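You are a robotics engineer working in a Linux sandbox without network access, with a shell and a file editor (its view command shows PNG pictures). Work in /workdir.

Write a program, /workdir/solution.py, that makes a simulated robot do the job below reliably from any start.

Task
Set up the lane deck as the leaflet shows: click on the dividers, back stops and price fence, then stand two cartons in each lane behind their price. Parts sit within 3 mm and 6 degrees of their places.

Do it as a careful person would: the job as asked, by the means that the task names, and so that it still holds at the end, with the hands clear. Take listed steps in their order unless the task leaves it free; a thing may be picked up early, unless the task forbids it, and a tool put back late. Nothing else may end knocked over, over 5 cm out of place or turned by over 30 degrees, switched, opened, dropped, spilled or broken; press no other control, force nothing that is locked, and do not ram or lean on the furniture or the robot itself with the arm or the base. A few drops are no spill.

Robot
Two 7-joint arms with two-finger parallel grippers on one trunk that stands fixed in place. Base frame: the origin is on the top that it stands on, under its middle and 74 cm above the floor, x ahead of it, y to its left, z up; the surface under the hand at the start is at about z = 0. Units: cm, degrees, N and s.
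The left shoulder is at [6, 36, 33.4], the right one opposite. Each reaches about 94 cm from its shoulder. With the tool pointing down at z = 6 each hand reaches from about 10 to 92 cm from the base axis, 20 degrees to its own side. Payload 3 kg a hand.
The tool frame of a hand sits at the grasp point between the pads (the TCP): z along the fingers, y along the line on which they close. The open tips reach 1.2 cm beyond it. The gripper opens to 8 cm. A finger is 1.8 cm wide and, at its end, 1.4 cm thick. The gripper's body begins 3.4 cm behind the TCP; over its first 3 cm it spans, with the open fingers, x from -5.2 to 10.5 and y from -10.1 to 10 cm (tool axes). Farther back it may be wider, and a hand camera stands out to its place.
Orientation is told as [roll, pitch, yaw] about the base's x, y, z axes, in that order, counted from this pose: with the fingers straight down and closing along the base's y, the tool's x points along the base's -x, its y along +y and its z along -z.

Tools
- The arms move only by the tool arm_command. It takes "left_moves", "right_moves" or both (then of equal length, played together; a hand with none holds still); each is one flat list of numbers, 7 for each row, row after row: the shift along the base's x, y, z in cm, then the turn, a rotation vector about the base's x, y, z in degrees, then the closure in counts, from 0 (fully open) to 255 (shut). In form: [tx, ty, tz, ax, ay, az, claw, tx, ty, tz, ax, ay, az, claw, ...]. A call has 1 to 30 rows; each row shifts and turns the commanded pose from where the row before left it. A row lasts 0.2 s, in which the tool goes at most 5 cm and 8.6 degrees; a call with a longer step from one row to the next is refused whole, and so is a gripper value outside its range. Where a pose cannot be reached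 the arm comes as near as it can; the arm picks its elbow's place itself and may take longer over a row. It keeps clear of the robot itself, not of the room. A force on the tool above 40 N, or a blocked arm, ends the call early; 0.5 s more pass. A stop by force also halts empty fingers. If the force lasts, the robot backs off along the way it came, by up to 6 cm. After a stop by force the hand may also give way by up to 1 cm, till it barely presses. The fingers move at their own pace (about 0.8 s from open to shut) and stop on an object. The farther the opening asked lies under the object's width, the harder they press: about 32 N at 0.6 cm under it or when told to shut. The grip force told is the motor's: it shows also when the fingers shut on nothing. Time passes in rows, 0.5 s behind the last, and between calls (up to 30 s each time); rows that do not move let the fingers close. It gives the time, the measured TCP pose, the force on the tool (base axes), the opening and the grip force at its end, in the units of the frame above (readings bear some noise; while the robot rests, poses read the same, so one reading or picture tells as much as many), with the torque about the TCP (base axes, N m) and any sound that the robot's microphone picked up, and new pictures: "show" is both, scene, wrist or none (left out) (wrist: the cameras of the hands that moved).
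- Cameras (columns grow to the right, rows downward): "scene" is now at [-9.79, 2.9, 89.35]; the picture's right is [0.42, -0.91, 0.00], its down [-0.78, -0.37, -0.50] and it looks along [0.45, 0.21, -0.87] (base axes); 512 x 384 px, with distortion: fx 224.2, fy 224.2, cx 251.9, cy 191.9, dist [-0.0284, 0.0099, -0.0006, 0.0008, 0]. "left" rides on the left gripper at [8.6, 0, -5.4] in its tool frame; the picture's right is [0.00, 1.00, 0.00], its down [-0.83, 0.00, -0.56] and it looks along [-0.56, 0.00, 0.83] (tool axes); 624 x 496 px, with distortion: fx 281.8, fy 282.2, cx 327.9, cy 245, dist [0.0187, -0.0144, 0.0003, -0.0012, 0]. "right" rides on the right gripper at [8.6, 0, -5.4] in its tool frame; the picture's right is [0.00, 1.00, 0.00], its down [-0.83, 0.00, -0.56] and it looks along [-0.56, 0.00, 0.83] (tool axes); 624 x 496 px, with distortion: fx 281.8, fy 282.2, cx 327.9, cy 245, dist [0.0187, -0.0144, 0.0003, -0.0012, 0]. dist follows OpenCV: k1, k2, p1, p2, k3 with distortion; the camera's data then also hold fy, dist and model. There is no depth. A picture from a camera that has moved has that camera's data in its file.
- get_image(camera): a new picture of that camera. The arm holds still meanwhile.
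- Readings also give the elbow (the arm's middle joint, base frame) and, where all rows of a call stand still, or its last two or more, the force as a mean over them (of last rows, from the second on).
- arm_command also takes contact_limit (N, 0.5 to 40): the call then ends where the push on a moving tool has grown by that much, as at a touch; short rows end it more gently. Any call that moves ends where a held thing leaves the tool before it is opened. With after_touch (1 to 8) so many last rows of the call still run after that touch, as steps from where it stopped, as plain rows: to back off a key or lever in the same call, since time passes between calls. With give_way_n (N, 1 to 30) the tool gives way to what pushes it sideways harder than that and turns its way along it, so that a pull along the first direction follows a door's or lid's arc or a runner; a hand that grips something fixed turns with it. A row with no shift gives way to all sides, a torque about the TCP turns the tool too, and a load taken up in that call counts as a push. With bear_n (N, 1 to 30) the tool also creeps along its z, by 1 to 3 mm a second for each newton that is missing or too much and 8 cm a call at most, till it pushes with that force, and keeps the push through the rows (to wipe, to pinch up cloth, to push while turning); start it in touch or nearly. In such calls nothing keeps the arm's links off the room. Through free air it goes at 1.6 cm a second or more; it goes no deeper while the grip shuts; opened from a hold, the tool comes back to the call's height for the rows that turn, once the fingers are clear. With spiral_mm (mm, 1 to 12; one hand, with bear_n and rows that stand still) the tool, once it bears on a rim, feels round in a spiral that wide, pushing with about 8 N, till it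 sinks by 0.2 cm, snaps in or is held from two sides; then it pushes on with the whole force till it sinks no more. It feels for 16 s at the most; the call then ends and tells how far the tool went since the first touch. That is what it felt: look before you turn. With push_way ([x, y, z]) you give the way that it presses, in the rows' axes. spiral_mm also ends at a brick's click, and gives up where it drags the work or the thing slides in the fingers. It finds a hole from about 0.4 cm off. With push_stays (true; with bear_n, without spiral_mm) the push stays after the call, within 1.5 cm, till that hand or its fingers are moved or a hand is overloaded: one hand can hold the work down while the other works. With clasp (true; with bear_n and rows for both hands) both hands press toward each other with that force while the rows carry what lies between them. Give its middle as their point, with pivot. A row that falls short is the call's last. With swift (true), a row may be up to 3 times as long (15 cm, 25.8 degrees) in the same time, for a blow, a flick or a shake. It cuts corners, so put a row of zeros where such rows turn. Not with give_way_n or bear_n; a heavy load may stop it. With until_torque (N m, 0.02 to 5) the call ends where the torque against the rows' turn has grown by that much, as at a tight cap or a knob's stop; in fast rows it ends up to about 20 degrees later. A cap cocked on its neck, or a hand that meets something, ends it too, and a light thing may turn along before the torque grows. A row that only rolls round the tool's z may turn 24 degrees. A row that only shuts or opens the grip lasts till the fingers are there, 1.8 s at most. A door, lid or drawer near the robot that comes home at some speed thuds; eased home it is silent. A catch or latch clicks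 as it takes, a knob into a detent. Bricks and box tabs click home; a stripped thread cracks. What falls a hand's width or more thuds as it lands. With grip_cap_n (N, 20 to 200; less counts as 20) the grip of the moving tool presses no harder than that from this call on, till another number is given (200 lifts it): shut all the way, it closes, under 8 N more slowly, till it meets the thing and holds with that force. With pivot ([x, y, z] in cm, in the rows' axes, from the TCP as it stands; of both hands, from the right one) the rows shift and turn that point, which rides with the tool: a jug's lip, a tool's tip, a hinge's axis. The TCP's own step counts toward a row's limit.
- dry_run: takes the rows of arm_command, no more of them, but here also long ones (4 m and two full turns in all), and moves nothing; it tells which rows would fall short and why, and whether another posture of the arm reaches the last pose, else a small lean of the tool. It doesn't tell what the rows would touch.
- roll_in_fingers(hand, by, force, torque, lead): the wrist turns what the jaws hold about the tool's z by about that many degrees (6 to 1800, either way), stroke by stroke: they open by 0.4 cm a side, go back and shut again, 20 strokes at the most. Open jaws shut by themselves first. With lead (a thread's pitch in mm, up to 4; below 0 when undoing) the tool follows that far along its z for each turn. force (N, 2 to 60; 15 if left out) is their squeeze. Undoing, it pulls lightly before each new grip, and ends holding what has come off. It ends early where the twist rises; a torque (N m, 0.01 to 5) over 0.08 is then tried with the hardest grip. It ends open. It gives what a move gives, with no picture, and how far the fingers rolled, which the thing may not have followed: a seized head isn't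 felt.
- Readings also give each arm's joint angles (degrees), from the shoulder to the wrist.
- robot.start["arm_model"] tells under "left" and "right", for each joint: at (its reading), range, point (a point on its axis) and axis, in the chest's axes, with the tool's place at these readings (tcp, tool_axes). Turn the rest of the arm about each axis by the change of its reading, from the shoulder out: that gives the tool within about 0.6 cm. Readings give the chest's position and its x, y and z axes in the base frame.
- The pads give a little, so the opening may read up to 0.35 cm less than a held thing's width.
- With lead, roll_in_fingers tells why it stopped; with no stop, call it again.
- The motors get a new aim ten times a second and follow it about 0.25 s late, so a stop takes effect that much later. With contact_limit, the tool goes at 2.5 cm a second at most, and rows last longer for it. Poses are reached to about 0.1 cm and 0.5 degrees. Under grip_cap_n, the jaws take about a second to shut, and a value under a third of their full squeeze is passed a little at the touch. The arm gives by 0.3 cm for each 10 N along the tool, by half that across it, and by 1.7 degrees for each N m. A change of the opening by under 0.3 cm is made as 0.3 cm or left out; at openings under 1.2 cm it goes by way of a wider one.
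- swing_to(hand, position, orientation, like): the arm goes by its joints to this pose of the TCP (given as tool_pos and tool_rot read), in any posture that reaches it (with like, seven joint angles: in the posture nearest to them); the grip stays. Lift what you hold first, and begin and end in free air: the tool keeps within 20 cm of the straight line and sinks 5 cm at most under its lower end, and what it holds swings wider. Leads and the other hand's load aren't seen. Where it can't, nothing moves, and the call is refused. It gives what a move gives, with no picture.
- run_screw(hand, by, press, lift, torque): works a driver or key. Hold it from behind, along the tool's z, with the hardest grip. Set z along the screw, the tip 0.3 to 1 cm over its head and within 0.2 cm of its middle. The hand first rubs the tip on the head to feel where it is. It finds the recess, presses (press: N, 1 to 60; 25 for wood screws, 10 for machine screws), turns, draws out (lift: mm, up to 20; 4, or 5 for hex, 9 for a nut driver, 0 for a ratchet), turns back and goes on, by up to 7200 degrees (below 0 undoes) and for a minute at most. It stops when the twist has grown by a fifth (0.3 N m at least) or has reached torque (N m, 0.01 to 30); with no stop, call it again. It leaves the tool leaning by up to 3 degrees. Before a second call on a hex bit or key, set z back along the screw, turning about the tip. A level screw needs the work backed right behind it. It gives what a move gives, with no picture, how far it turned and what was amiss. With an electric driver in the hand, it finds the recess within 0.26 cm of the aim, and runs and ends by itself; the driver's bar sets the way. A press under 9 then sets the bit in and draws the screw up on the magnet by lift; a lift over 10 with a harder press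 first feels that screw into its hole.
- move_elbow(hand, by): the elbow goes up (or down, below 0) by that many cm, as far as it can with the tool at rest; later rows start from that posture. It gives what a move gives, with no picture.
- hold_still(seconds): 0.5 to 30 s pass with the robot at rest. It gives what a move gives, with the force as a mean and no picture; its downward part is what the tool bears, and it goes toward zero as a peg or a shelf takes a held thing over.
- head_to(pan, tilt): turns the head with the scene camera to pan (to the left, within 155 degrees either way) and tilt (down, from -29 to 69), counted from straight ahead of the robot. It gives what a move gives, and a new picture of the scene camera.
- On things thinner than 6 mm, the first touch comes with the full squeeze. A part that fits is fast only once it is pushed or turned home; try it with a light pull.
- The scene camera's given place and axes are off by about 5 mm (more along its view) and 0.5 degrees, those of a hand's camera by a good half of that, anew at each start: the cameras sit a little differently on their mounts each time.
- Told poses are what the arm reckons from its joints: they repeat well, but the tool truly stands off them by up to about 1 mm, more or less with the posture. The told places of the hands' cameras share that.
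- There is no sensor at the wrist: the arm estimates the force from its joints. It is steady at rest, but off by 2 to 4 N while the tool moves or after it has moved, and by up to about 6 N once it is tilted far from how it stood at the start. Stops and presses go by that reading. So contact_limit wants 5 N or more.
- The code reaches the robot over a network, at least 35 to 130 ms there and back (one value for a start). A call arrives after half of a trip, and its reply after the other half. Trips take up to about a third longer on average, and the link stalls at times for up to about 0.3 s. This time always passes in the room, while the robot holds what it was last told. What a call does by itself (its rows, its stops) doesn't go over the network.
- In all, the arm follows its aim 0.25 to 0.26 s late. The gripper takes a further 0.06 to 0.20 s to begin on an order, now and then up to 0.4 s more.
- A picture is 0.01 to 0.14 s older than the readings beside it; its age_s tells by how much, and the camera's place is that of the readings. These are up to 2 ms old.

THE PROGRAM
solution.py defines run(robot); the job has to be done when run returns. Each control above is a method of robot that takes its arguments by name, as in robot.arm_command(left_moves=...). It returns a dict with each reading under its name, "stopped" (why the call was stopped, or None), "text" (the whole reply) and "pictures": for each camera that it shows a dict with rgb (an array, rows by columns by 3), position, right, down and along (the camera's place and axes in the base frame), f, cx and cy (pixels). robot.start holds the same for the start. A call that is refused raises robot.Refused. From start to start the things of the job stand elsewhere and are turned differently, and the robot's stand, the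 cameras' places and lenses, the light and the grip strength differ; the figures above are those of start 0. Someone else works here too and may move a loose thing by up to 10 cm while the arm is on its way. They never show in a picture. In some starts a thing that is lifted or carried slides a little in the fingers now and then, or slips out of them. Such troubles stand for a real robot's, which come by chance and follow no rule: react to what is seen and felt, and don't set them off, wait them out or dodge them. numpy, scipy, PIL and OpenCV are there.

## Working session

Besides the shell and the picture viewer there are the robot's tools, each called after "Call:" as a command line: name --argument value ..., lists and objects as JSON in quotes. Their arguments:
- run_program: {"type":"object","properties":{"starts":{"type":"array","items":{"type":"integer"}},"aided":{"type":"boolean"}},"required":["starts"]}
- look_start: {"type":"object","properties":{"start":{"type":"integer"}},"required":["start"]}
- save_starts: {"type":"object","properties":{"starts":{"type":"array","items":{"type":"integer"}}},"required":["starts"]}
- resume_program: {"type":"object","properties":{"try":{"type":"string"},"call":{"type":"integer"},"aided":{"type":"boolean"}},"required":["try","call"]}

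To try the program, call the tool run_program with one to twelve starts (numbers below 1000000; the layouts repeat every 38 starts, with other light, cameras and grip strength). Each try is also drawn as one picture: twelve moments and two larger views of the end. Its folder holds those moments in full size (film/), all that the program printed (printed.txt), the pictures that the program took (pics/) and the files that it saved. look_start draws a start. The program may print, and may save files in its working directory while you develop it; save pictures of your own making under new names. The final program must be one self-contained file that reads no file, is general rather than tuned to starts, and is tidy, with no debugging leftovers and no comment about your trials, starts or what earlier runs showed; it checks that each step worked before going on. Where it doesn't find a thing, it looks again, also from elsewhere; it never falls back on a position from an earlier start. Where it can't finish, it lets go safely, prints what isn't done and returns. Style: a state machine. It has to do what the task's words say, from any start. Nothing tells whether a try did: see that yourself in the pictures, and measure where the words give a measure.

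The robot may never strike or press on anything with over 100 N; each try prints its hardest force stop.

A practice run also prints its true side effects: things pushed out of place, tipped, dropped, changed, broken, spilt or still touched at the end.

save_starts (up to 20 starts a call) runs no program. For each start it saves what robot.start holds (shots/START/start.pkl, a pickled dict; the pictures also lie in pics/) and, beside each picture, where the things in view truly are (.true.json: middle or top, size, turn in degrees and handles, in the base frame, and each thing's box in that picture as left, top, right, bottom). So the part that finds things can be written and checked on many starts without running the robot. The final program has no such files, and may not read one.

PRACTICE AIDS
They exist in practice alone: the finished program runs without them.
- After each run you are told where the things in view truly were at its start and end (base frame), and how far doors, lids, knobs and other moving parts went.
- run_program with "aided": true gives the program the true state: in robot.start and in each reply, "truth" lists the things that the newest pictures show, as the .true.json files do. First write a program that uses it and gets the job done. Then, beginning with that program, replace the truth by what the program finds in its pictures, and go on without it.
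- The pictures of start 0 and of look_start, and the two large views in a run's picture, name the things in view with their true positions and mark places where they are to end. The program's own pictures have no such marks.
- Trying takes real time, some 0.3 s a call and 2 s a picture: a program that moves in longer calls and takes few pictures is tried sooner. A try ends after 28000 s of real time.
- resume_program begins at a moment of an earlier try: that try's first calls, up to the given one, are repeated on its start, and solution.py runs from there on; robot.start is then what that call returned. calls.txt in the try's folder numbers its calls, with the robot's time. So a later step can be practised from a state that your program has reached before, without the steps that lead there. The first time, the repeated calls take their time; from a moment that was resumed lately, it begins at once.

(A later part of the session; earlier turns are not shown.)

```bash
cd /workdir; sed -n '610,735p' runs/019_start7/notes.txt | cut -c1-250
```

```text
STATE stand
  #379 arm_c left rows=1 t=616.0 [31.78, -15.46, 15.47] [0.2, -0.1, -179.5] F [0.8, -0.6, -1.5] w 5.47 e 60.3 q [38, 21, 26, 122, -14, 40, -107]
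  #380 arm_c left rows=12 t=619.0 [31.79, -15.52, 9.81] [0.2, -0.1, -179.6] F [1.0, -0.9, -1.8] w 5.47 e 57.9 q [41, 28, 22, 121, -17, 34, -104]
  #381 arm_c left rows=4 t=620.4 [31.8, -15.52, 8.68] [0.2, -0.1, -179.5] F [1.4, -0.4, -0.7] w 5.47 e 57.32 q [42, 29, 21, 121, -18, 33, -104]
STATE release
  #382 arm_c left rows=1 t=621.3 [31.82, -15.47, 8.69] [0.2, -0.1, -179.5] F [1.7, -0.2, -0.4] w 6.16 e 57.32 q [42, 29, 21, 121, -18, 33, -104]
  #383 arm_c left rows=4 t=622.9 [31.8, -15.43, 13.67] [0.2, 0.0, -179.5] F [-0.1, -1.5, -0.5] w 6.16 e 59.58 q [39, 23, 24, 122, -15, 38, -106]
STATE choose
  PLAN Move left air freshener carton [ 29.27 -31.35   3.9 ] -> rear air freshener carton [32.04 -0.12  1.4 ] grip [0.  0.  7.6] 5.5 z [ 0.  0. -1.] cost 1.8 cpu 0.8
STATE approach
  #386 arm_c left rows=5 t=625.9 [29.47, -29.52, 12.72] [-0.5, -0.2, -148.8] F [0.7, 0.2, -0.8] w 6.77 e 51.8 q [53, 42, 21, 91, -18, 51, -69] STOPPED stopped in row 5 (left hand): the arm was blocked (arm near the other arm); the commanded pose is n
    TEXT left joints allow a turn about the tool's z of: [160.0, -40.0] | stops so far: 1 | stopped in row 5 (left hand): the arm was blocked (arm near the other arm); the commanded pose is now the measured one
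PRINT air freshener carton: the hand did not get there
STATE search_near
  #388 arm_c left rows=30 t=632.8 [28.82, 66.43, 31.46] [-0.1, 0.1, 18.3] F [0.3, -1.1, -0.1] w 7.96 e 64.29 q [-27, -31, -25, 149, -14, 60, -23]
  #389 arm_c left rows=9 t=635.9 [11.97, 90.03, 39.43] [0.3, 0.0, 69.9] F [0.1, -1.0, -1.1] w 7.96 e 65.4 q [-39, -4, -43, 113, -3, 70, -11]
  #390 swing left rows=0 t=637.9 [11.95, 89.98, 39.39] [0.3, 0.0, 69.9] F [0.0, -0.2, -1.0] w 7.96 e 65.4 q [-67, -3, -16, 113, -1, 70, -13]
  #392 arm_c right rows=18 t=642.5 [36.97, -31.29, 25.89] [0.0, 29.7, 0.0] F [-2.0, 0.5, -0.9] w 7.96 e 65.29 q [-32, -21, 37, 145, 13, 82, -5]
  #393 picture 81 right
  #395 arm_c right rows=13 t=646.3 [36.3, -29.87, 20.02] [-20.2, 4.7, -91.8] F [-0.7, -1.7, 1.9] w 7.96 e 63.38 q [-45, -29, 54, 156, 31, 68, 74]
  #396 move_ right rows=0 t=647.6 [36.29, -29.88, 20.07] [-20.1, 4.6, -91.6] F [-0.6, 0.3, 0.2] w 7.96 e 65.4 q [-23, -21, 32, 157, 20, 63, 83]
  #397 picture 82 right
  #399 arm_c right rows=9 t=650.3 [30.82, -24.48, 20.0] [-20.2, 4.5, -26.8] F [0.2, 0.2, 0.8] w 7.96 e 64.09 q [-4, -30, 36, 163, 10, 61, 46]
  #400 picture 83 right
  #402 arm_c right rows=22 t=656.1 [33.83, -38.27, 19.51] [20.0, -4.7, 68.4] F [-3.6, -0.6, -0.4] w 7.96 e 64.98 q [15, -26, -27, 163, -3, 59, -75]
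  #403 picture 84 right
  #405 arm_c right rows=12 t=659.4 [36.45, -35.47, 19.48] [0.0, -14.9, 149.9] F [-1.4, -0.9, -0.6] w 7.96 e 64.4 q [32, -27, -38, 162, -11, 54, -142]
  #406 picture 85 right
   agree update rose soap carton [ 44.85 -31.09   4.25] 0.90 4.63 
   agree update rose soap carton [ 41.2  -44.11   4.25] 0.90 3.55 
   agree update air freshener carton [ 16.59 -24.11   3.9 ] 0.93 4.24 
   agree update flush block carton [32.66 -7.82  4.9 ] 0.64 1.58 at place
   agree update flush block carton [ 48.26 -39.13   3.5 ] 0.94 3.31 
   agree update moth ball carton [ 33.86 -41.09   3.7 ] 0.90 5.00 
   agree update back stop [35.21 -0.11  4.2 ] 0.66 0.59 at place
   agree update back stop [ 34.83 -15.51   4.2 ] 0.75 1.76 at place
   agree update back stop [34.4   7.59  4.2 ] 0.55 0.40 at place
   agree update back stop [36.02 -7.81  4.2 ] 0.62 1.24 at place
   agree update price fence [25.92 -3.98  3.1 ] 0.98 2.67 at place
   agree update divider [ 33.54 -19.36   3.4 ] 0.93 4.40 at place
   agree update divider [33.49 11.44  3.4 ] 0.91 1.00 at place
   agree update divider [33.5   3.74  3.4 ] 0.80 0.86 at place
   agree update divider [ 33.53 -11.66   3.4 ] 0.79 1.93 at place
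   agree update divider [33.52 -3.96  3.4 ] 0.78 1.35 at place
   agree update moth ball carton [ 31.77 -15.52   5.1 ] 0.65 3.24 at place
STATE choose
  #408 arm_c right rows=30 t=669.3 [11.94, -89.92, 39.34] [0.3, 0.2, -70.1] F [0.0, 0.8, -0.3] w 7.96 e 65.39 q [-43, -4, -40, 113, -2, 70, -12]
  #409 swing right rows=0 t=671.2 [11.98, -89.9, 39.33] [0.2, 0.0, -69.9] F [0.1, 1.2, -0.7] w 7.96 e 65.41 q [-74, -3, -9, 113, 0, 70, -14]
  PLAN Move left air freshener carton [ 29.25 -31.37   3.9 ] -> rear air freshener carton [32.04 -0.12  1.4 ] grip [0.  0.  7.8] 3.2 z [ 0.  0. -1.] cost 2.3 cpu 3.9
STATE approach
  #412 arm_c left rows=30 t=681.8 [27.52, 4.69, 22.09] [-0.2, 0.2, -153.2] F [0.5, -0.5, -1.2] w 4.46 e 65.37 q [27, -22, 30, 157, 16, 43, -109]
  #413 arm_c left rows=11 t=684.6 [29.17, -31.32, 12.73] [0.1, -0.3, 124.6] F [0.1, -0.4, -0.2] w 4.46 e 49.09 q [44, 49, 35, 85, -31, 56, -148]
  #414 move_ left rows=0 t=685.5 [29.23, -31.27, 12.75] [0.1, -0.1, 124.9] F [-0.1, 0.0, -0.5] w 4.46 e 49.18 q [44, 49, 34, 85, -31, 56, -148]
    TEXT left hand out of reach, approached as far as the arm can: row 1 | stops so far: 1
  #415 picture 86 left
    TRUTH approach air freshener carton off(tool) [-0.14  0.08  0.  ] tilt 0 yaw -55.0 mine -55.3 
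   agree approach rose soap carton [ 44.82 -31.05   4.25] 0.56 0.35 
   agree approach rose soap carton [ 41.13 -44.11   4.25] 0.00 0.00 
   agree approach air freshener carton [ 16.52 -24.14   3.9 ] 0.79 0.28 
   agree approach moth ball carton [ 33.86 -41.12   3.7 ] 0.00 0.00 
   agree approach air freshener carton [ 29.07 -31.29   3.9 ] 0.92 1.00 
  #416 arm_c left rows=2 t=687.0 [29.14, -31.3, 10.84] [0.1, -0.1, 124.9] F [0.8, 0.0, -1.1] w 4.46 e 48.29 q [45, 50, 34, 85, -32, 54, -147]
  #417 arm_c left rows=7 t=689.0 [29.05, -31.26, 7.76] [0.1, -0.1, 124.9] F [0.5, -0.2, -0.9] w 4.46 e 46.79 q [46, 53, 32, 85, -33, 52, -147]
STATE grip
  #418 arm_c left rows=1 t=690.6 [29.02, -31.31, 7.85] [0.2, -0.2, 124.9] F [0.1, -0.3, 1.5] w 3.1 e 46.82 q [46, 53, 33, 85, -33, 52, -147]
  #419 picture 87 left
    TRUTH grip air freshener carton off(tool) [0.05 0.12 0.  ] tilt 0 yaw -56.0 mine -55.2 
STATE carry
  #420 arm_c left rows=3 t=694.5 [29.05, -31.31, 10.81] [0.1, -0.1, 124.9] F [0.3, -0.4, -2.2] w 3.1 e 48.3 q [45, 50, 34, 85, -32, 54, -147]
PRINT air freshener carton: its way is barred
STATE put_aside
STATE carry
  #422 arm_c left rows=8 t=697.0 [35.53, -27.98, 9.68] [0.0, 0.0, -179.9] F [1.6, -0.4, -1.3] w 3.1 e 49.4 q [46, 47, 24, 88, -23, 50, -102]
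STATE aim
  #423 picture 88 left
    TRUTH aim air freshener carton off(tool) [-0.06  0.08  0.03] tilt 0 yaw 0.0 mine 0.0 
  AIM air freshener carton slide [0. 0. 0. 0. 0. 0.] deck [0. 0. 0. 0. 0. 0.]
STATE stand
  #424 arm_c left rows=1 t=698.0 [35.54, -27.96, 9.7] [0.1, -0.1, -179.9] F [2.0, -0.6, -1.1] w 3.1 e 49.39 q [46, 47, 24, 88, -23, 50, -102]
  #425 arm_c left rows=2 t=698.9 [35.55, -27.98, 9.13] [0.1, -0.1, -179.9] F [1.6, -0.2, -1.0] w 3.1 e 49.11 q [46, 48, 24, 88, -23, 49, -102]
  #426 arm_c left rows=6 t=700.7 [35.57, -28.04, 7.88] [0.1, -0.1, -179.9] F [1.1, 1.8, 4.9] w 3.1 e 48.4 q [46, 49, 24, 88, -24, 48, -102]
STATE release
  #427 arm_c left rows=1 t=702.3 [35.56, -28.04, 7.88] [0.1, -0.1, -179.9] F [1.5, 0.0, -0.5] w 3.89 e 48.4 q [46, 49, 24, 88, -24, 48, -102]
  #428 arm_c left rows=4 t=703.7 [35.52, -27.98, 12.57] [0.1, -0.1, -179.9] F [0.5, -0.3, -1.3] w 3.89 e 50.7 q [45, 44, 26, 88, -22, 52, -102]
STATE choose
  PLAN Move left air freshener carton [ 35.55 -27.96   3.9 ] -> rear air freshener carton [32.04 -0.12  1.4 ] grip [0.  0.  7.6] 5.5 z [ 0.  0. -1.] cost 1.8 cpu 1.0
STATE approach
  #431 arm_c left rows=12 t=707.8 [35.46, -27.99, 12.48] [-0.3, -0.2, -89.6] F [-0.1, -0.5, -1.6] w 6.77 e 51.59 q [57, 42, 10, 89, -9, 50, -20]
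  #432 picture 89 left
    TRUTH approach air freshener carton off(tool) [-0.04  0.05 -0.  ] tilt 0 yaw 0.0 mine 0.1 
   agree approach rose soap carton [ 44.82 -31.05   4.25] 0.81 0.89 
   agree approach rose soap carton [ 41.13 -44.11   4.25] 0.86 1.00 
   agree approach flush block carton [ 48.25 -39.12   3.5 ] 0.64 0.07 
   agree approach moth ball carton [ 33.86 -41.12   3.7 ] 0.84 1.00 
   agree approach air freshener carton [ 35.61 -28.13   3.9 ] 0.93 1.00 
  #433 arm_c left rows=2 t=709.3 [35.65, -28.13, 10.63] [-0.3, -0.1, -90.3] F [-0.4, -1.0, -1.2] w 6.77 e 50.51 q [57, 44, 10, 88, -9, 49, -20]
  #434 arm_c left rows=6 t=711.1 [35.68, -28.11, 7.65] [-0.3, -0.1, -90.3] F [-0.2, -0.3, -1.0] w 6.77 e 49.0 q [57, 47, 10, 88, -10, 46, -20]
STATE grip
  #435 arm_c left rows=1 t=712.8 [35.68, -28.12, 7.68] [-0.2, -0.1, -90.3] F [-0.4, -0.2, -1.0] w 5.36 e 49.0 q [57, 47, 10, 88, -10, 46, -20]
  #436 picture 90 left
    TRUTH grip air freshener carton off(tool) [ 0.03  0.09 -0.  ] tilt 0 yaw 0.0 mine -0.5 
STATE carry
  #437 arm_c left rows=18 t=717.4 [32.03, -0.23, 15.92] [-0.5, 0.1, -179.8] F [0.1, -0.5, -0.8] w 5.33 e 64.92 q [31, 1, 23, 147, -1, 32, -124]
STATE aim
  #438 picture 91 left
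    TRUTH aim air freshener carton off(tool) [0.07 0.06 0.44] tilt 1 yaw -90.0 mine -90.0 FAR
  AIM air freshener carton slide [-0.01  0.03 -0.27 -0.07 -2.19  0.01] deck [0. 0. 0. 0. 0. 0.]
STATE stand
  #439 arm_c left rows=3 t=718.8 [31.73, -0.21, 15.92] [-0.4, 2.2, -179.6] F [0.1, -0.3, -0.8] w 5.33 e 65.0 q [32, 0, 23, 149, -4, 30, -121]
  #440 arm_c left rows=12 t=721.8 [31.81, -0.2, 10.01] [-0.4, 2.2, -179.6] F [0.3, -0.5, -0.7] w 5.33 e 63.08 q [33, 10, 20, 148, -15, 22, -113]
  #441 arm_c left rows=5 t=723.1 [31.77, -0.19, 9.58] [-0.4, 2.2, -179.6] F [-0.3, -0.8, 0.1] w 5.33 e 62.89 q [33, 11, 20, 148, -16, 21, -112] STOPPED stopped in row 4 (left hand): the force on the tool changed by as much as was asked; the commanded
    TEXT left joints allow a turn about the tool's z of: [130.0, -280.0] | stops so far: 1 | stopped in row 4 (left hand): the force on the tool changed by as much as was asked; the commanded pose now lies on the row's line, as far along as the tool 
  #442 arm_c left rows=7 t=725.0 [31.75, -0.13, 15.97] [-0.4, 2.2, -179.6] F [-0.3, -1.4, -1.6] w 5.33 e 65.0 q [31, 0, 24, 149, -4, 30, -122]
PRINT the air freshener carton met something
STATE put_aside
STATE carry
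  #444 arm_c left rows=14 t=729.3 [48.23, -10.04, 9.22] [-0.1, 1.9, -179.6] F [-0.4, 0.2, -0.7] w 2.52 e 55.38 q [31, 34, 17, 111, -18, 37, -120] STOPPED stopped in row 14 (left hand): the held thing left the tool; the commanded pose is now the measu
    TEXT left joints allow a turn about the tool's z of: [110.0, -280.0] | stops so far: 1 | stopped in row 14 (left hand): the held thing left the tool; the commanded pose is now the measured one
STATE dropped
  #445 arm_c left rows=1 t=730.7 [48.23, -10.03, 9.2] [-0.1, 1.9, -179.6] F [-0.4, -0.1, -0.8] w 6.19 e 55.28 q [31, 34, 17, 111, -18, 37, -120]
  #446 arm_c left rows=4 t=732.1 [48.05, -9.99, 14.24] [-0.1, 2.0, -179.6] F [-0.2, 0.2, -1.6] w 6.19 e 57.7 q [30, 28, 19, 112, -16, 42, -121]
PRINT air freshener carton: it slipped from the fingers
STATE search_near
  #448 arm_c left rows=25 t=737.9 [47.79, -7.5, 26.77] [0.0, 20.1, 0.2] F [0.3, -1.3, -0.9] w 7.99 e 59.7 q [46, 22, -4, 97, 15, 77, 36]
  #449 picture 92 left
  #451 arm_c left rows=30 t=744.8 [46.89, -11.37, 21.07] [-0.1, -2.6, 141.7] F [0.5, -1.2, -0.7] w 7.99 e 59.2 q [28, 24, 24, 106, -11, 55, -162]
```

```bash
cd /workdir; sed -n '480,520p' runs/019_start10/notes.txt | cut -c1-330
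```

```text
  #306 arm_c left rows=1 t=470.1 [33.96, 9.97, 6.41] [0.2, 14.8, 90.0] F [2.2, 1.2, 1.3] w 1.46 e 62.6 q [18, 13, 31, 156, 66, 4, 72]
  #307 arm_c left rows=4 t=471.5 [33.95, 9.86, 11.44] [0.2, 14.8, 90.0] F [3.9, 0.2, 0.5] w 1.46 e 65.1 q [21, 0, 27, 161, 51, 13, 88]
STATE choose
  PLAN Handover left back stop [40.88 38.49  1.3 ] -> None [43.09 12.   17.35] grip [1.  0.  0.4] 4.2 z [-0.87  0.    0.5 ] cost 9.4 cpu 2.3
STATE approach
  #310 arm_c left rows=21 t=478.8 [45.1, 36.11, 6.59] [0.0, 30.0, -30.4] F [-0.5, 0.3, -0.1] w 5.45 e 60.71 q [0, 19, 4, 138, -18, 52, -12]
  #311 picture 67 left
    TRUTH approach back stop off(tool) [-0.16  0.12 -0.09] tilt 90 yaw -120.0 mine 60.4 FAR
   agree approach back stop [40.92 38.41  1.3 ] 0.97 1.00 
  #312 arm_c left rows=2 t=480.3 [44.29, 36.41, 4.96] [0.0, 29.9, -30.4] F [-1.5, 2.0, -1.9] w 5.45 e 60.2 q [0, 20, 3, 139, -19, 50, -11]
  #313 arm_c left rows=6 t=482.1 [42.98, 37.17, 2.37] [0.0, 29.9, -30.4] F [0.3, 2.0, -0.8] w 5.45 e 59.2 q [0, 23, 2, 141, -21, 45, -10]
STATE grip
  #314 arm_c left rows=1 t=483.7 [42.98, 37.17, 2.37] [0.0, 29.9, -30.4] F [0.1, 1.9, -0.8] w 4.13 e 59.2 q [0, 23, 2, 141, -21, 45, -10]
  #315 picture 68 left
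    TRUTH grip back stop off(tool) [ 0.01 -0.02  0.  ] tilt 90 yaw -121.0 mine 67.2 FAR
STATE carry
  #316 arm_c left rows=24 t=489.3 [42.27, 12.11, 18.12] [-179.6, 78.9, 0.6] F [0.2, 3.8, -2.4] w 4.08 e 60.71 q [44, 19, 13, 160, -124, 104, -4]
STATE aim
  #317 picture 69 left
    TRUTH aim back stop off(tool) [-1.53  0.09  1.78] tilt 39 yaw 91.0 mine 90.2 FAR
  AIM back stop slide [0. 0. 0. 0. 0. 0.] deck [0. 0. 0. 0. 0. 0.]
STATE take_over
  #320 arm_c right rows=30 t=497.1 [43.13, -0.9, 28.82] [0.1, -16.9, 150.4] F [0.6, -1.2, -0.1] w 5.51 e 64.98 q [16, 0, 22, 124, 18, 63, -121]
  #321 arm_c right rows=4 t=498.6 [47.68, 12.1, 27.19] [0.2, -18.9, -179.9] F [1.4, -1.4, -0.1] w 5.51 e 57.51 q [24, 29, 26, 89, 2, 78, -132]
  #322 arm_c right rows=2 t=500.7 [47.06, 12.16, 25.4] [0.2, -18.9, -180.0] F [1.4, -1.3, 0.0] w 5.51 e 57.4 q [24, 29, 26, 92, 2, 75, -132]
  #323 arm_c right rows=7 t=502.7 [46.03, 12.11, 22.5] [0.2, -18.9, -180.0] F [2.7, -1.5, 0.3] w 5.51 e 57.29 q [24, 30, 26, 95, 2, 70, -132]
  #324 arm_c right rows=1 t=504.1 [46.05, 12.1, 22.5] [0.2, -18.9, -180.0] F [2.7, -1.4, 0.3] w 0.0 e 57.29 q [24, 30, 26, 95, 2, 70, -132]
  #325 arm_c right rows=1 t=505.4 [46.05, 12.1, 22.5] [0.2, -18.9, -180.0] F [2.6, -1.4, 0.4] w 4.89 e 57.29 q [24, 30, 26, 95, 2, 70, -132]
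  #326 arm_c right rows=4 t=506.8 [47.69, 12.13, 27.18] [0.2, -18.9, -180.0] F [2.7, -0.3, -2.2] w 4.89 e 57.51 q [24, 29, 26, 89, 2, 77, -132]
  #328 arm_c right rows=30 t=513.7 [16.43, -77.04, 37.88] [0.1, -2.5, -40.6] F [1.1, 0.0, 0.2] w 7.99 e 65.5 q [-65, -25, -10, 138, -3, 65, -32]
  #329 arm_c right rows=4 t=515.0 [12.0, -89.97, 39.37] [0.3, -0.2, -70.4] F [0.8, -0.8, -0.6] w 7.99 e 65.37 q [-69, -3, -14, 113, 0, 70, -13]
PRINT back stop: the other hand did not get it
STATE put_down
  #330 arm_c left rows=30 t=518.4 [42.32, 12.07, 12.22] [-179.5, 79.0, 0.8] F [1.5, 0.9, -5.2] w 4.08 e 55.7 q [45, 33, 12, 154, -123, 110, 1] STOPPED stopped in row 14 (left hand): the force on the tool changed by as much as was asked; the commanded pose now lies on the row's line, as far along as the tool got
    TEXT left joints allow a turn about the tool's z of: [210.0, -140.0] | the left wrist leant on something, up to 5 N | stopped in row 14 (left hand): the force on the tool changed by as much as was asked; the commanded pose now lies on the row's line, as far along as the tool got
  #331 arm_c left rows=1 t=519.9 [42.32, 12.06, 12.21] [-179.5, 79.0, 0.8] F [1.4, 1.3, -5.3] w 4.89 e 55.7 q [45, 33, 12, 154, -123, 110, 1] HEARD thud
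  #332 arm_c left rows=4 t=521.2 [37.34, 12.09, 11.26] [-179.7, 79.0, 0.6] F [0.8, 2.4, -2.1] w 4.89 e 54.6 q [49, 36, 17, 156, -115, 114, 5] HEARD pop
PRINT back stop: it was put down where it hung
STATE search_near
  #334 arm_c left rows=30 t=528.0 [46.62, 12.07, 26.27] [0.0, 26.0, -13.4] F [-0.3, 2.2, -0.5] w 7.99 e 63.91 q [21, 6, 7, 119, 6, 80, 13]
  #335 arm_c left rows=2 t=529.0 [47.42, 12.1, 26.8] [0.2, 20.3, 0.2] F [0.3, 3.1, -0.4] w 7.99 e 64.59 q [21, 3, 6, 123, 9, 73, 23]
```

```bash
cd /workdir; awk 'NR<621' runs/019_start7/notes.txt | grep -E "#[0-9]+ (arm_c|swing|move_) right" | tail -5 | cut -c1-220; grep -n "near the other\|blocked" runs/*/notes.txt | grep -v TEXT | cut -c1-260; sed -n '384,387p' runs/019_start7/calls.txt | cut -c1-400; python3 -m tmp.v2 1 019_start10:67 019_start10:68 019_start10:69 019_start7:90 019_start7:91
```

```text
  #358 arm_c right rows=11 t=581.2 [35.73, -28.8, 21.2] [0.0, 4.9, 69.7] F [-2.4, 1.8, 0.2] w 7.96 e 64.23 q [-1, -33, 19, 168, 8, 46, -61]
  #361 arm_c right rows=11 t=584.3 [40.52, -29.9, 20.65] [-0.1, -5.3, 150.0] F [-1.2, 0.6, 1.2] w 7.96 e 65.89 q [13, -21, -5, 160, 2, 44, -143]
  #364 arm_c right rows=30 t=594.6 [13.02, -87.89, 38.84] [0.3, -0.3, -63.1] F [-0.8, 1.9, -0.5] w 7.96 e 65.7 q [-60, -7, -22, 118, -2, 69, -17]
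  #365 arm_c right rows=1 t=595.4 [12.01, -90.04, 39.4] [0.0, -0.2, -70.2] F [-0.7, -0.4, -0.9] w 7.96 e 65.4 q [-60, -3, -23, 113, -1, 70, -12]
  #366 swing right rows=0 t=596.7 [12.01, -90.04, 39.39] [0.0, -0.2, -70.2] F [-0.4, 0.7, -1.8] w 7.96 e 65.41 q [-75, -3, -8, 113, 0, 70, -13]
runs/019_start7/notes.txt:620:  #386 arm_c left rows=5 t=625.9 [29.47, -29.52, 12.72] [-0.5, -0.2, -148.8] F [0.7, 0.2, -0.8] w 6.77 e 51.8 q [53, 42, 21, 91, -18, 51, -69] STOPPED stopped in row 5 (left hand): the arm was blocked (arm near the other arm); the
384 623.7 s dry_run
385 623.8 s dry_run
386 625.9 s arm_command
387 626.0 s dry_run
approach [126. 125. 102.]
grip [126. 125. 102.]
aim [126. 125. 102.]
grip [162. 167. 155.]
aim [162. 167. 155.]
```

View /workdir/tmp/m.png

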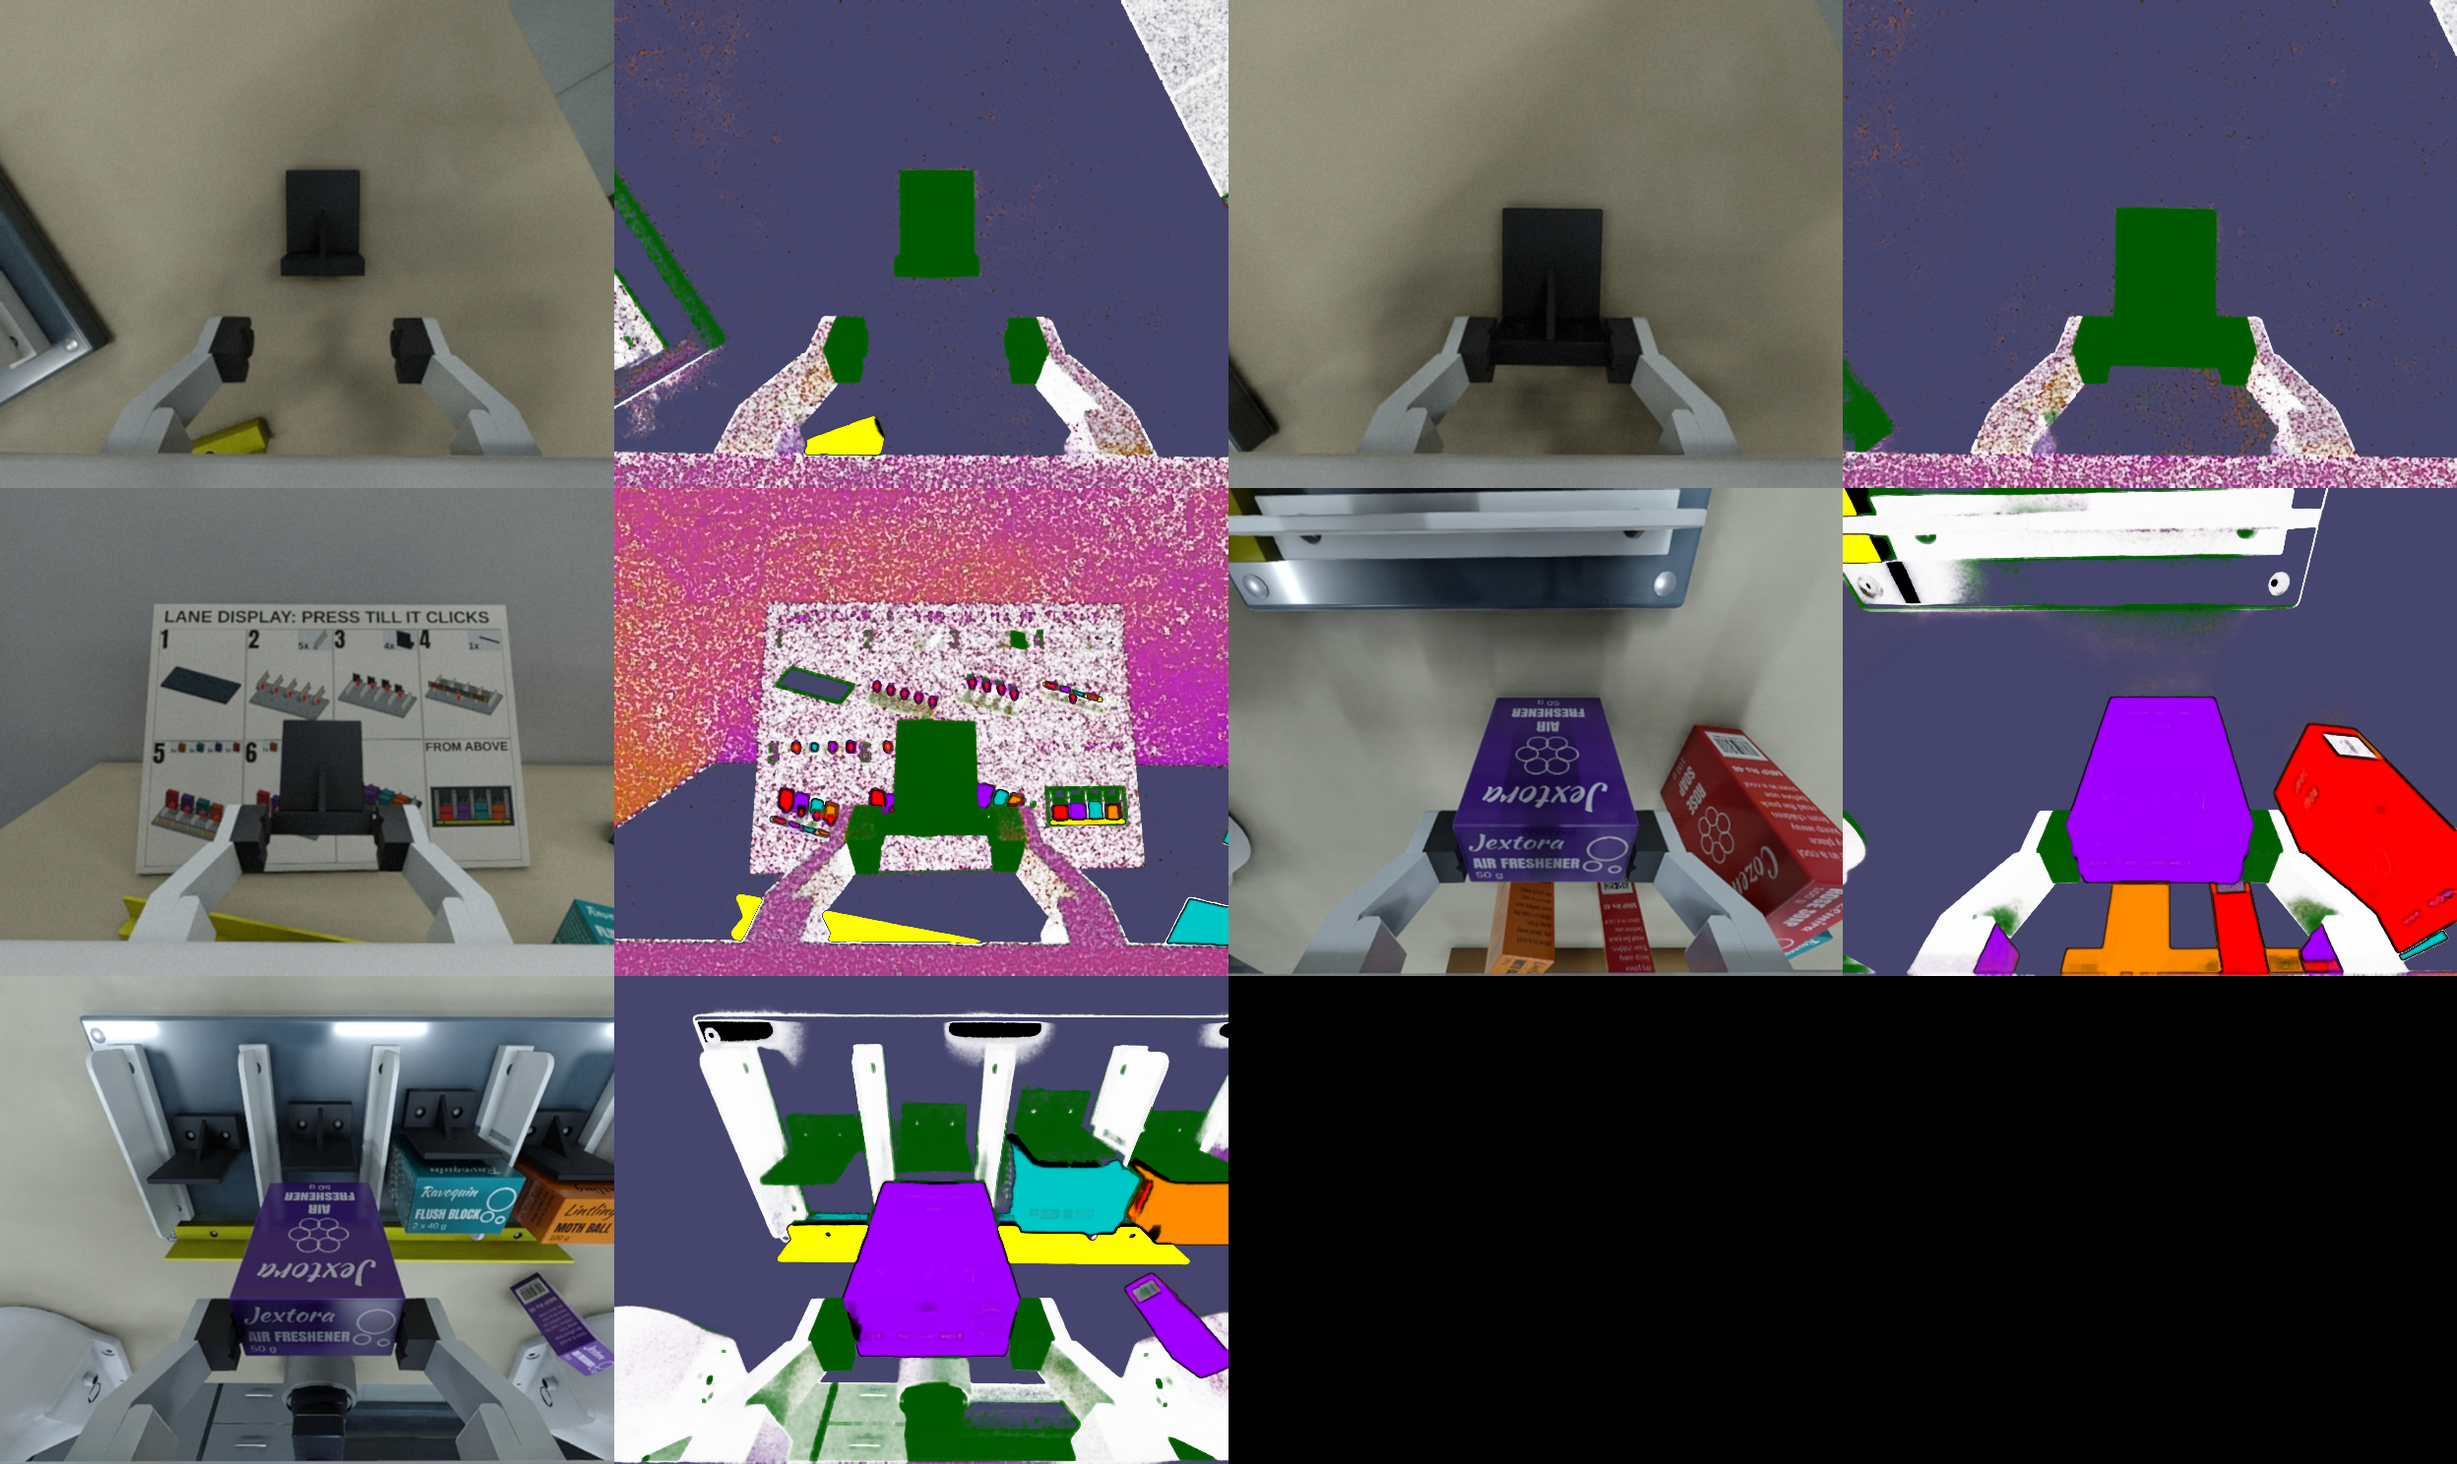

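View /workdir/start0/pics/000_scene.png

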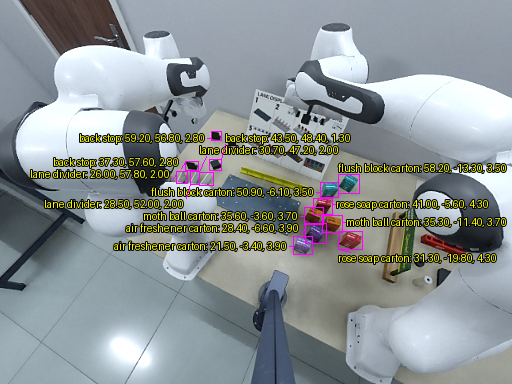

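```bash
cd /workdir; cat src/a_geometry.py | sed -n 1,93p; sed -n 1,75p src/b_deck.py; ls runs | tail -30; cat dev/common.py
```

```text
"""Sets up the lane deck: dividers, back stops and price fence, then the rear and the front cartons.

Lengths are in cm, angles in degrees and poses are 4 x 4 matrices. The deck's frame has its origin on
the table under the middle of the studs, x from the fence to the back stops and y to the left.
"""
import itertools
import math

import cv2
import numpy as np
from scipy.optimize import least_squares
from scipy.spatial import ConvexHull
from scipy.spatial.transform import Rotation


# ---------------------------------------------------------------------------------------- geometry

X, Y, Z = np.eye(3)


def pose(position=(0, 0, 0), rotation=np.eye(3)):
    result = np.eye(4)
    result[:3, :3], result[:3, 3] = rotation, position
    return result


def shift(x=0.0, y=0.0, z=0.0):
    return pose((x, y, z))


def spin(x=0.0, y=0.0, z=0.0):
    """The turn by a rotation vector."""
    return pose(rotation=Rotation.from_rotvec((x, y, z), degrees=True).as_matrix())


def nudge(step):
    """The pose given by a shift and a rotation vector."""
    return shift(*step[:3]) @ spin(*step[3:])


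def step_between(first, second):
    """The shift and the rotation vector from one pose to another, in their parent's axes."""
    turn = Rotation.from_matrix(second[:3, :3] @ first[:3, :3].T).as_rotvec(degrees=True)
    return np.r_[second[:3, 3] - first[:3, 3], turn]


def apart(first, second):
    """The distance and the angle between two poses."""
    step = step_between(first, second)
    return np.linalg.norm(step[:3]), np.linalg.norm(step[3:])


def inverse(frame):
    return np.linalg.inv(frame)


def moved(frame, points):
    return np.asarray(points, float) @ frame[:3, :3].T + frame[:3, 3]


def unit(vectors):
    return vectors / np.maximum(np.linalg.norm(vectors, axis=-1, keepdims=True), 1e-9)


def wrap(angle, middle=0.0):
    return (angle - middle + 180) % 360 - 180 + middle


def box(x0, x1, y0, y1, z0, z1):
    """A box, as the matrix that maps the cube from -1 to 1 onto it."""
    low, high = np.array([x0, y0, z0], float), np.array([x1, y1, z1], float)
    return pose((low + high) / 2, np.diag(np.abs(high - low) / 2))


CUBE = np.array(list(itertools.product((-1.0, 1.0), repeat=3)))


def clearance(bodies, obstacles, far=3.0):
    """For each body, a row of boxes, its least gap to the obstacles (boxes), by separating axes."""
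    bodies = np.asarray(bodies)
    obstacles = np.broadcast_to(obstacles, (len(bodies),) + np.shape(obstacles)[-3:])
    reach = [np.abs(boxes[..., :3, :3]).sum(-1) for boxes in (bodies, obstacles)]
    offset = np.abs(bodies[:, :, None, :3, 3] - obstacles[:, None, :, :3, 3])
    body, i, j = np.nonzero((offset - reach[0][:, :, None] - reach[1][:, None]).max(-1) < far)
    first, second = bodies[body, i, :3], obstacles[body, j, :3]
    a, b = (unit(boxes[..., :3].transpose(0, 2, 1)) for boxes in (first, second))
    axes = np.concatenate([a, b, unit(np.cross(a[:, :, None], b[:, None]).reshape(-1, 9, 3))], axis=1)
    gaps = np.abs(axes @ (first - second)[..., 3:])[..., 0]
    gaps -= np.abs(axes @ first[..., :3]).sum(-1) + np.abs(axes @ second[..., :3]).sum(-1)
    gaps[np.linalg.norm(axes, axis=-1) < 0.5] = -np.inf
    least = np.full(len(bodies), far)
    np.minimum.at(least, body, gaps.max(axis=1))
    return least


# ---------------------------------------------------------------------------------------- the deck

LANES = (('rose soap', 2.8, 8.5), ('air freshener', 3.2, 7.8), ('flush block', 3.6, 7.0), ('moth ball', 3.0, 7.4))
LANE_WIDTH, LANE_FRONT, LANE_PLAY = 7.7, -6.8, 0.8
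LANE_Y = [LANE_WIDTH * (1.5 - lane) for lane in range(len(LANES))]
DIVIDER_Y = [LANE_WIDTH * (2 - line_number) for line_number in range(len(LANES) + 1)]
STOP_X = [LANE_FRONT + 2 * depth + LANE_PLAY + 1.3 for _, depth, _ in LANES]
FENCE_X = -7.6
DECK_TOP, STUD_HEIGHT = 1.4, 0.72
DECK_BOX = box(-9.3, 7.4, -17.8, 17.8, 0, DECK_TOP)
STUDS = np.array([(FENCE_X, y, DECK_TOP) for y in (13, -13)]
                 + [(x, y, DECK_TOP) for y in DIVIDER_Y for x in (-5, 5)]
                 + [(x, y + side, DECK_TOP) for x, y in zip(STOP_X, LANE_Y) for side in (1.2, -1.2)])
STUD_OUTLINE = np.array([(radius * math.cos(angle), radius * math.sin(angle), height)
                         for radius, height in ((0.3, 0), (0.3, 0.42), (0.13, STUD_HEIGHT))
                         for angle in np.arange(16) * math.pi / 8])
STUD_MIDDLE = np.array([0, 0, 0.3])


# ---------------------------------------------------------------------------------------- pictures

class View:
    """A picture freed of distortion, with the pose of its camera."""

    def __init__(self, picture, mount=np.eye(4), hand=()):
        self.focal = np.array([picture['f'], picture.get('fy', picture['f'])])
        self.centre = np.array([picture['cx'], picture['cy']])
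        lens = np.array([[self.focal[0], 0, self.centre[0]], [0, self.focal[1], self.centre[1]], [0, 0, 1]])
        self.size = picture['rgb'].shape[1::-1]
        maps = cv2.initUndistortRectifyMap(lens, np.array(picture.get('dist', [0.0] * 5), float), None, lens,
                                           self.size, cv2.CV_32FC1)
        self.rgb = cv2.remap(np.uint8(picture['rgb']), *maps, cv2.INTER_CUBIC, borderMode=cv2.BORDER_REPLICATE)
        axes = Rotation.from_matrix(np.array([picture['right'], picture['down'], picture['along']]).T)
        self.told = pose(picture['position'], axes.as_matrix())
        self.frame = self.told @ mount
        self.free = np.zeros(self.size[::-1], np.float32)
        self.free[5:-5, 5:-5] = 1
        for part in hand:
            self.fill(self.free, moved(part, CUBE), 0)
        self.free = cv2.erode(self.free, np.ones((5, 5)))

    @property
    def eye(self):
        return self.frame[:3, 3]

    def project(self, points, frame=None):
        frame = self.frame if frame is None else frame
        local = (points - frame[:3, 3]) @ frame[:3, :3]
        return local[..., :2] / np.maximum(local[..., 2:], 0.2) * self.focal + self.centre

    def rays(self, pixels):
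        flat = (pixels - self.centre) / self.focal
        return np.concatenate([flat, np.ones_like(flat[..., :1])], -1) @ self.frame[:3, :3].T

    def on_level(self, pixels, height):
        rays = self.rays(pixels)
        return self.eye + rays * (height - self.eye[2]) / np.minimum(rays[..., 2:], -1e-3)

    def colours(self, pixels):
        return sample(self.classes, pixels) / np.float32(255)

    def fill(self, image, points, value):
        """Paints the outline of a convex body."""
        corners = np.clip(self.project(points), -20000, 20000)
        cv2.fillConvexPoly(image, cv2.convexHull(np.int32(np.round(corners * 16))), value, shift=4)


def sample(image, pixels):
    """The image at these pixels, interpolated, and zero outside it."""
    flat = np.float32(pixels).reshape(-1, 2)
    padded = np.resize(flat, (len(flat) // 256 + 1, 256, 2)) if len(flat) else np.zeros((1, 1, 2), np.float32)
    values = cv2.remap(image, padded, None, cv2.INTER_LINEAR)
    return values.reshape(-1, *image.shape[2:])[:len(flat)].reshape(pixels.shape[:-1] + image.shape[2:])
009_start18
009_start19
009_start24
009_start25
009_start8
009_start9
010_start1
010_start14
011_start1
014_start2
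014_start3
015_start2
015_start3
015_start4
016_start1
017_start1
017_start2
017_start5
018_start1
018_start10
018_start11
018_start12
018_start2
018_start5
018_start6
018_start7
019_start0
019_start10
019_start5
019_start7
import pickle,glob,time,sys,os
def load_src(g,parts):
    for f in parts: exec(compile(open('/workdir/src/%s.py'%f).read(),f,'exec'),g)
    g['np'].set_printoptions(suppress=True,linewidth=200,precision=2)
def L(f): return pickle.load(open(f,'rb'))
def mont(ims,cols,scale=1,out='/workdir/tmp/m.png'):
    import cv2,numpy as np
    ims=[cv2.resize(np.uint8(np.clip(i,0,255)),None,fx=scale,fy=scale,interpolation=cv2.INTER_AREA if scale<1 else cv2.INTER_CUBIC) for i in ims]
    ims=[i if i.ndim==3 else np.dstack([i]*3) for i in ims]
    h=max(i.shape[0] for i in ims);w=max(i.shape[1] for i in ims)
    ims=[cv2.copyMakeBorder(i,0,h-i.shape[0],0,w-i.shape[1],0) for i in ims]
    while len(ims)%cols: ims.append(np.zeros_like(ims[0]))
    cv2.imwrite(out,np.vstack([np.hstack(ims[i:i+cols]) for i in range(0,len(ims),cols)])[:,:,::-1])
```

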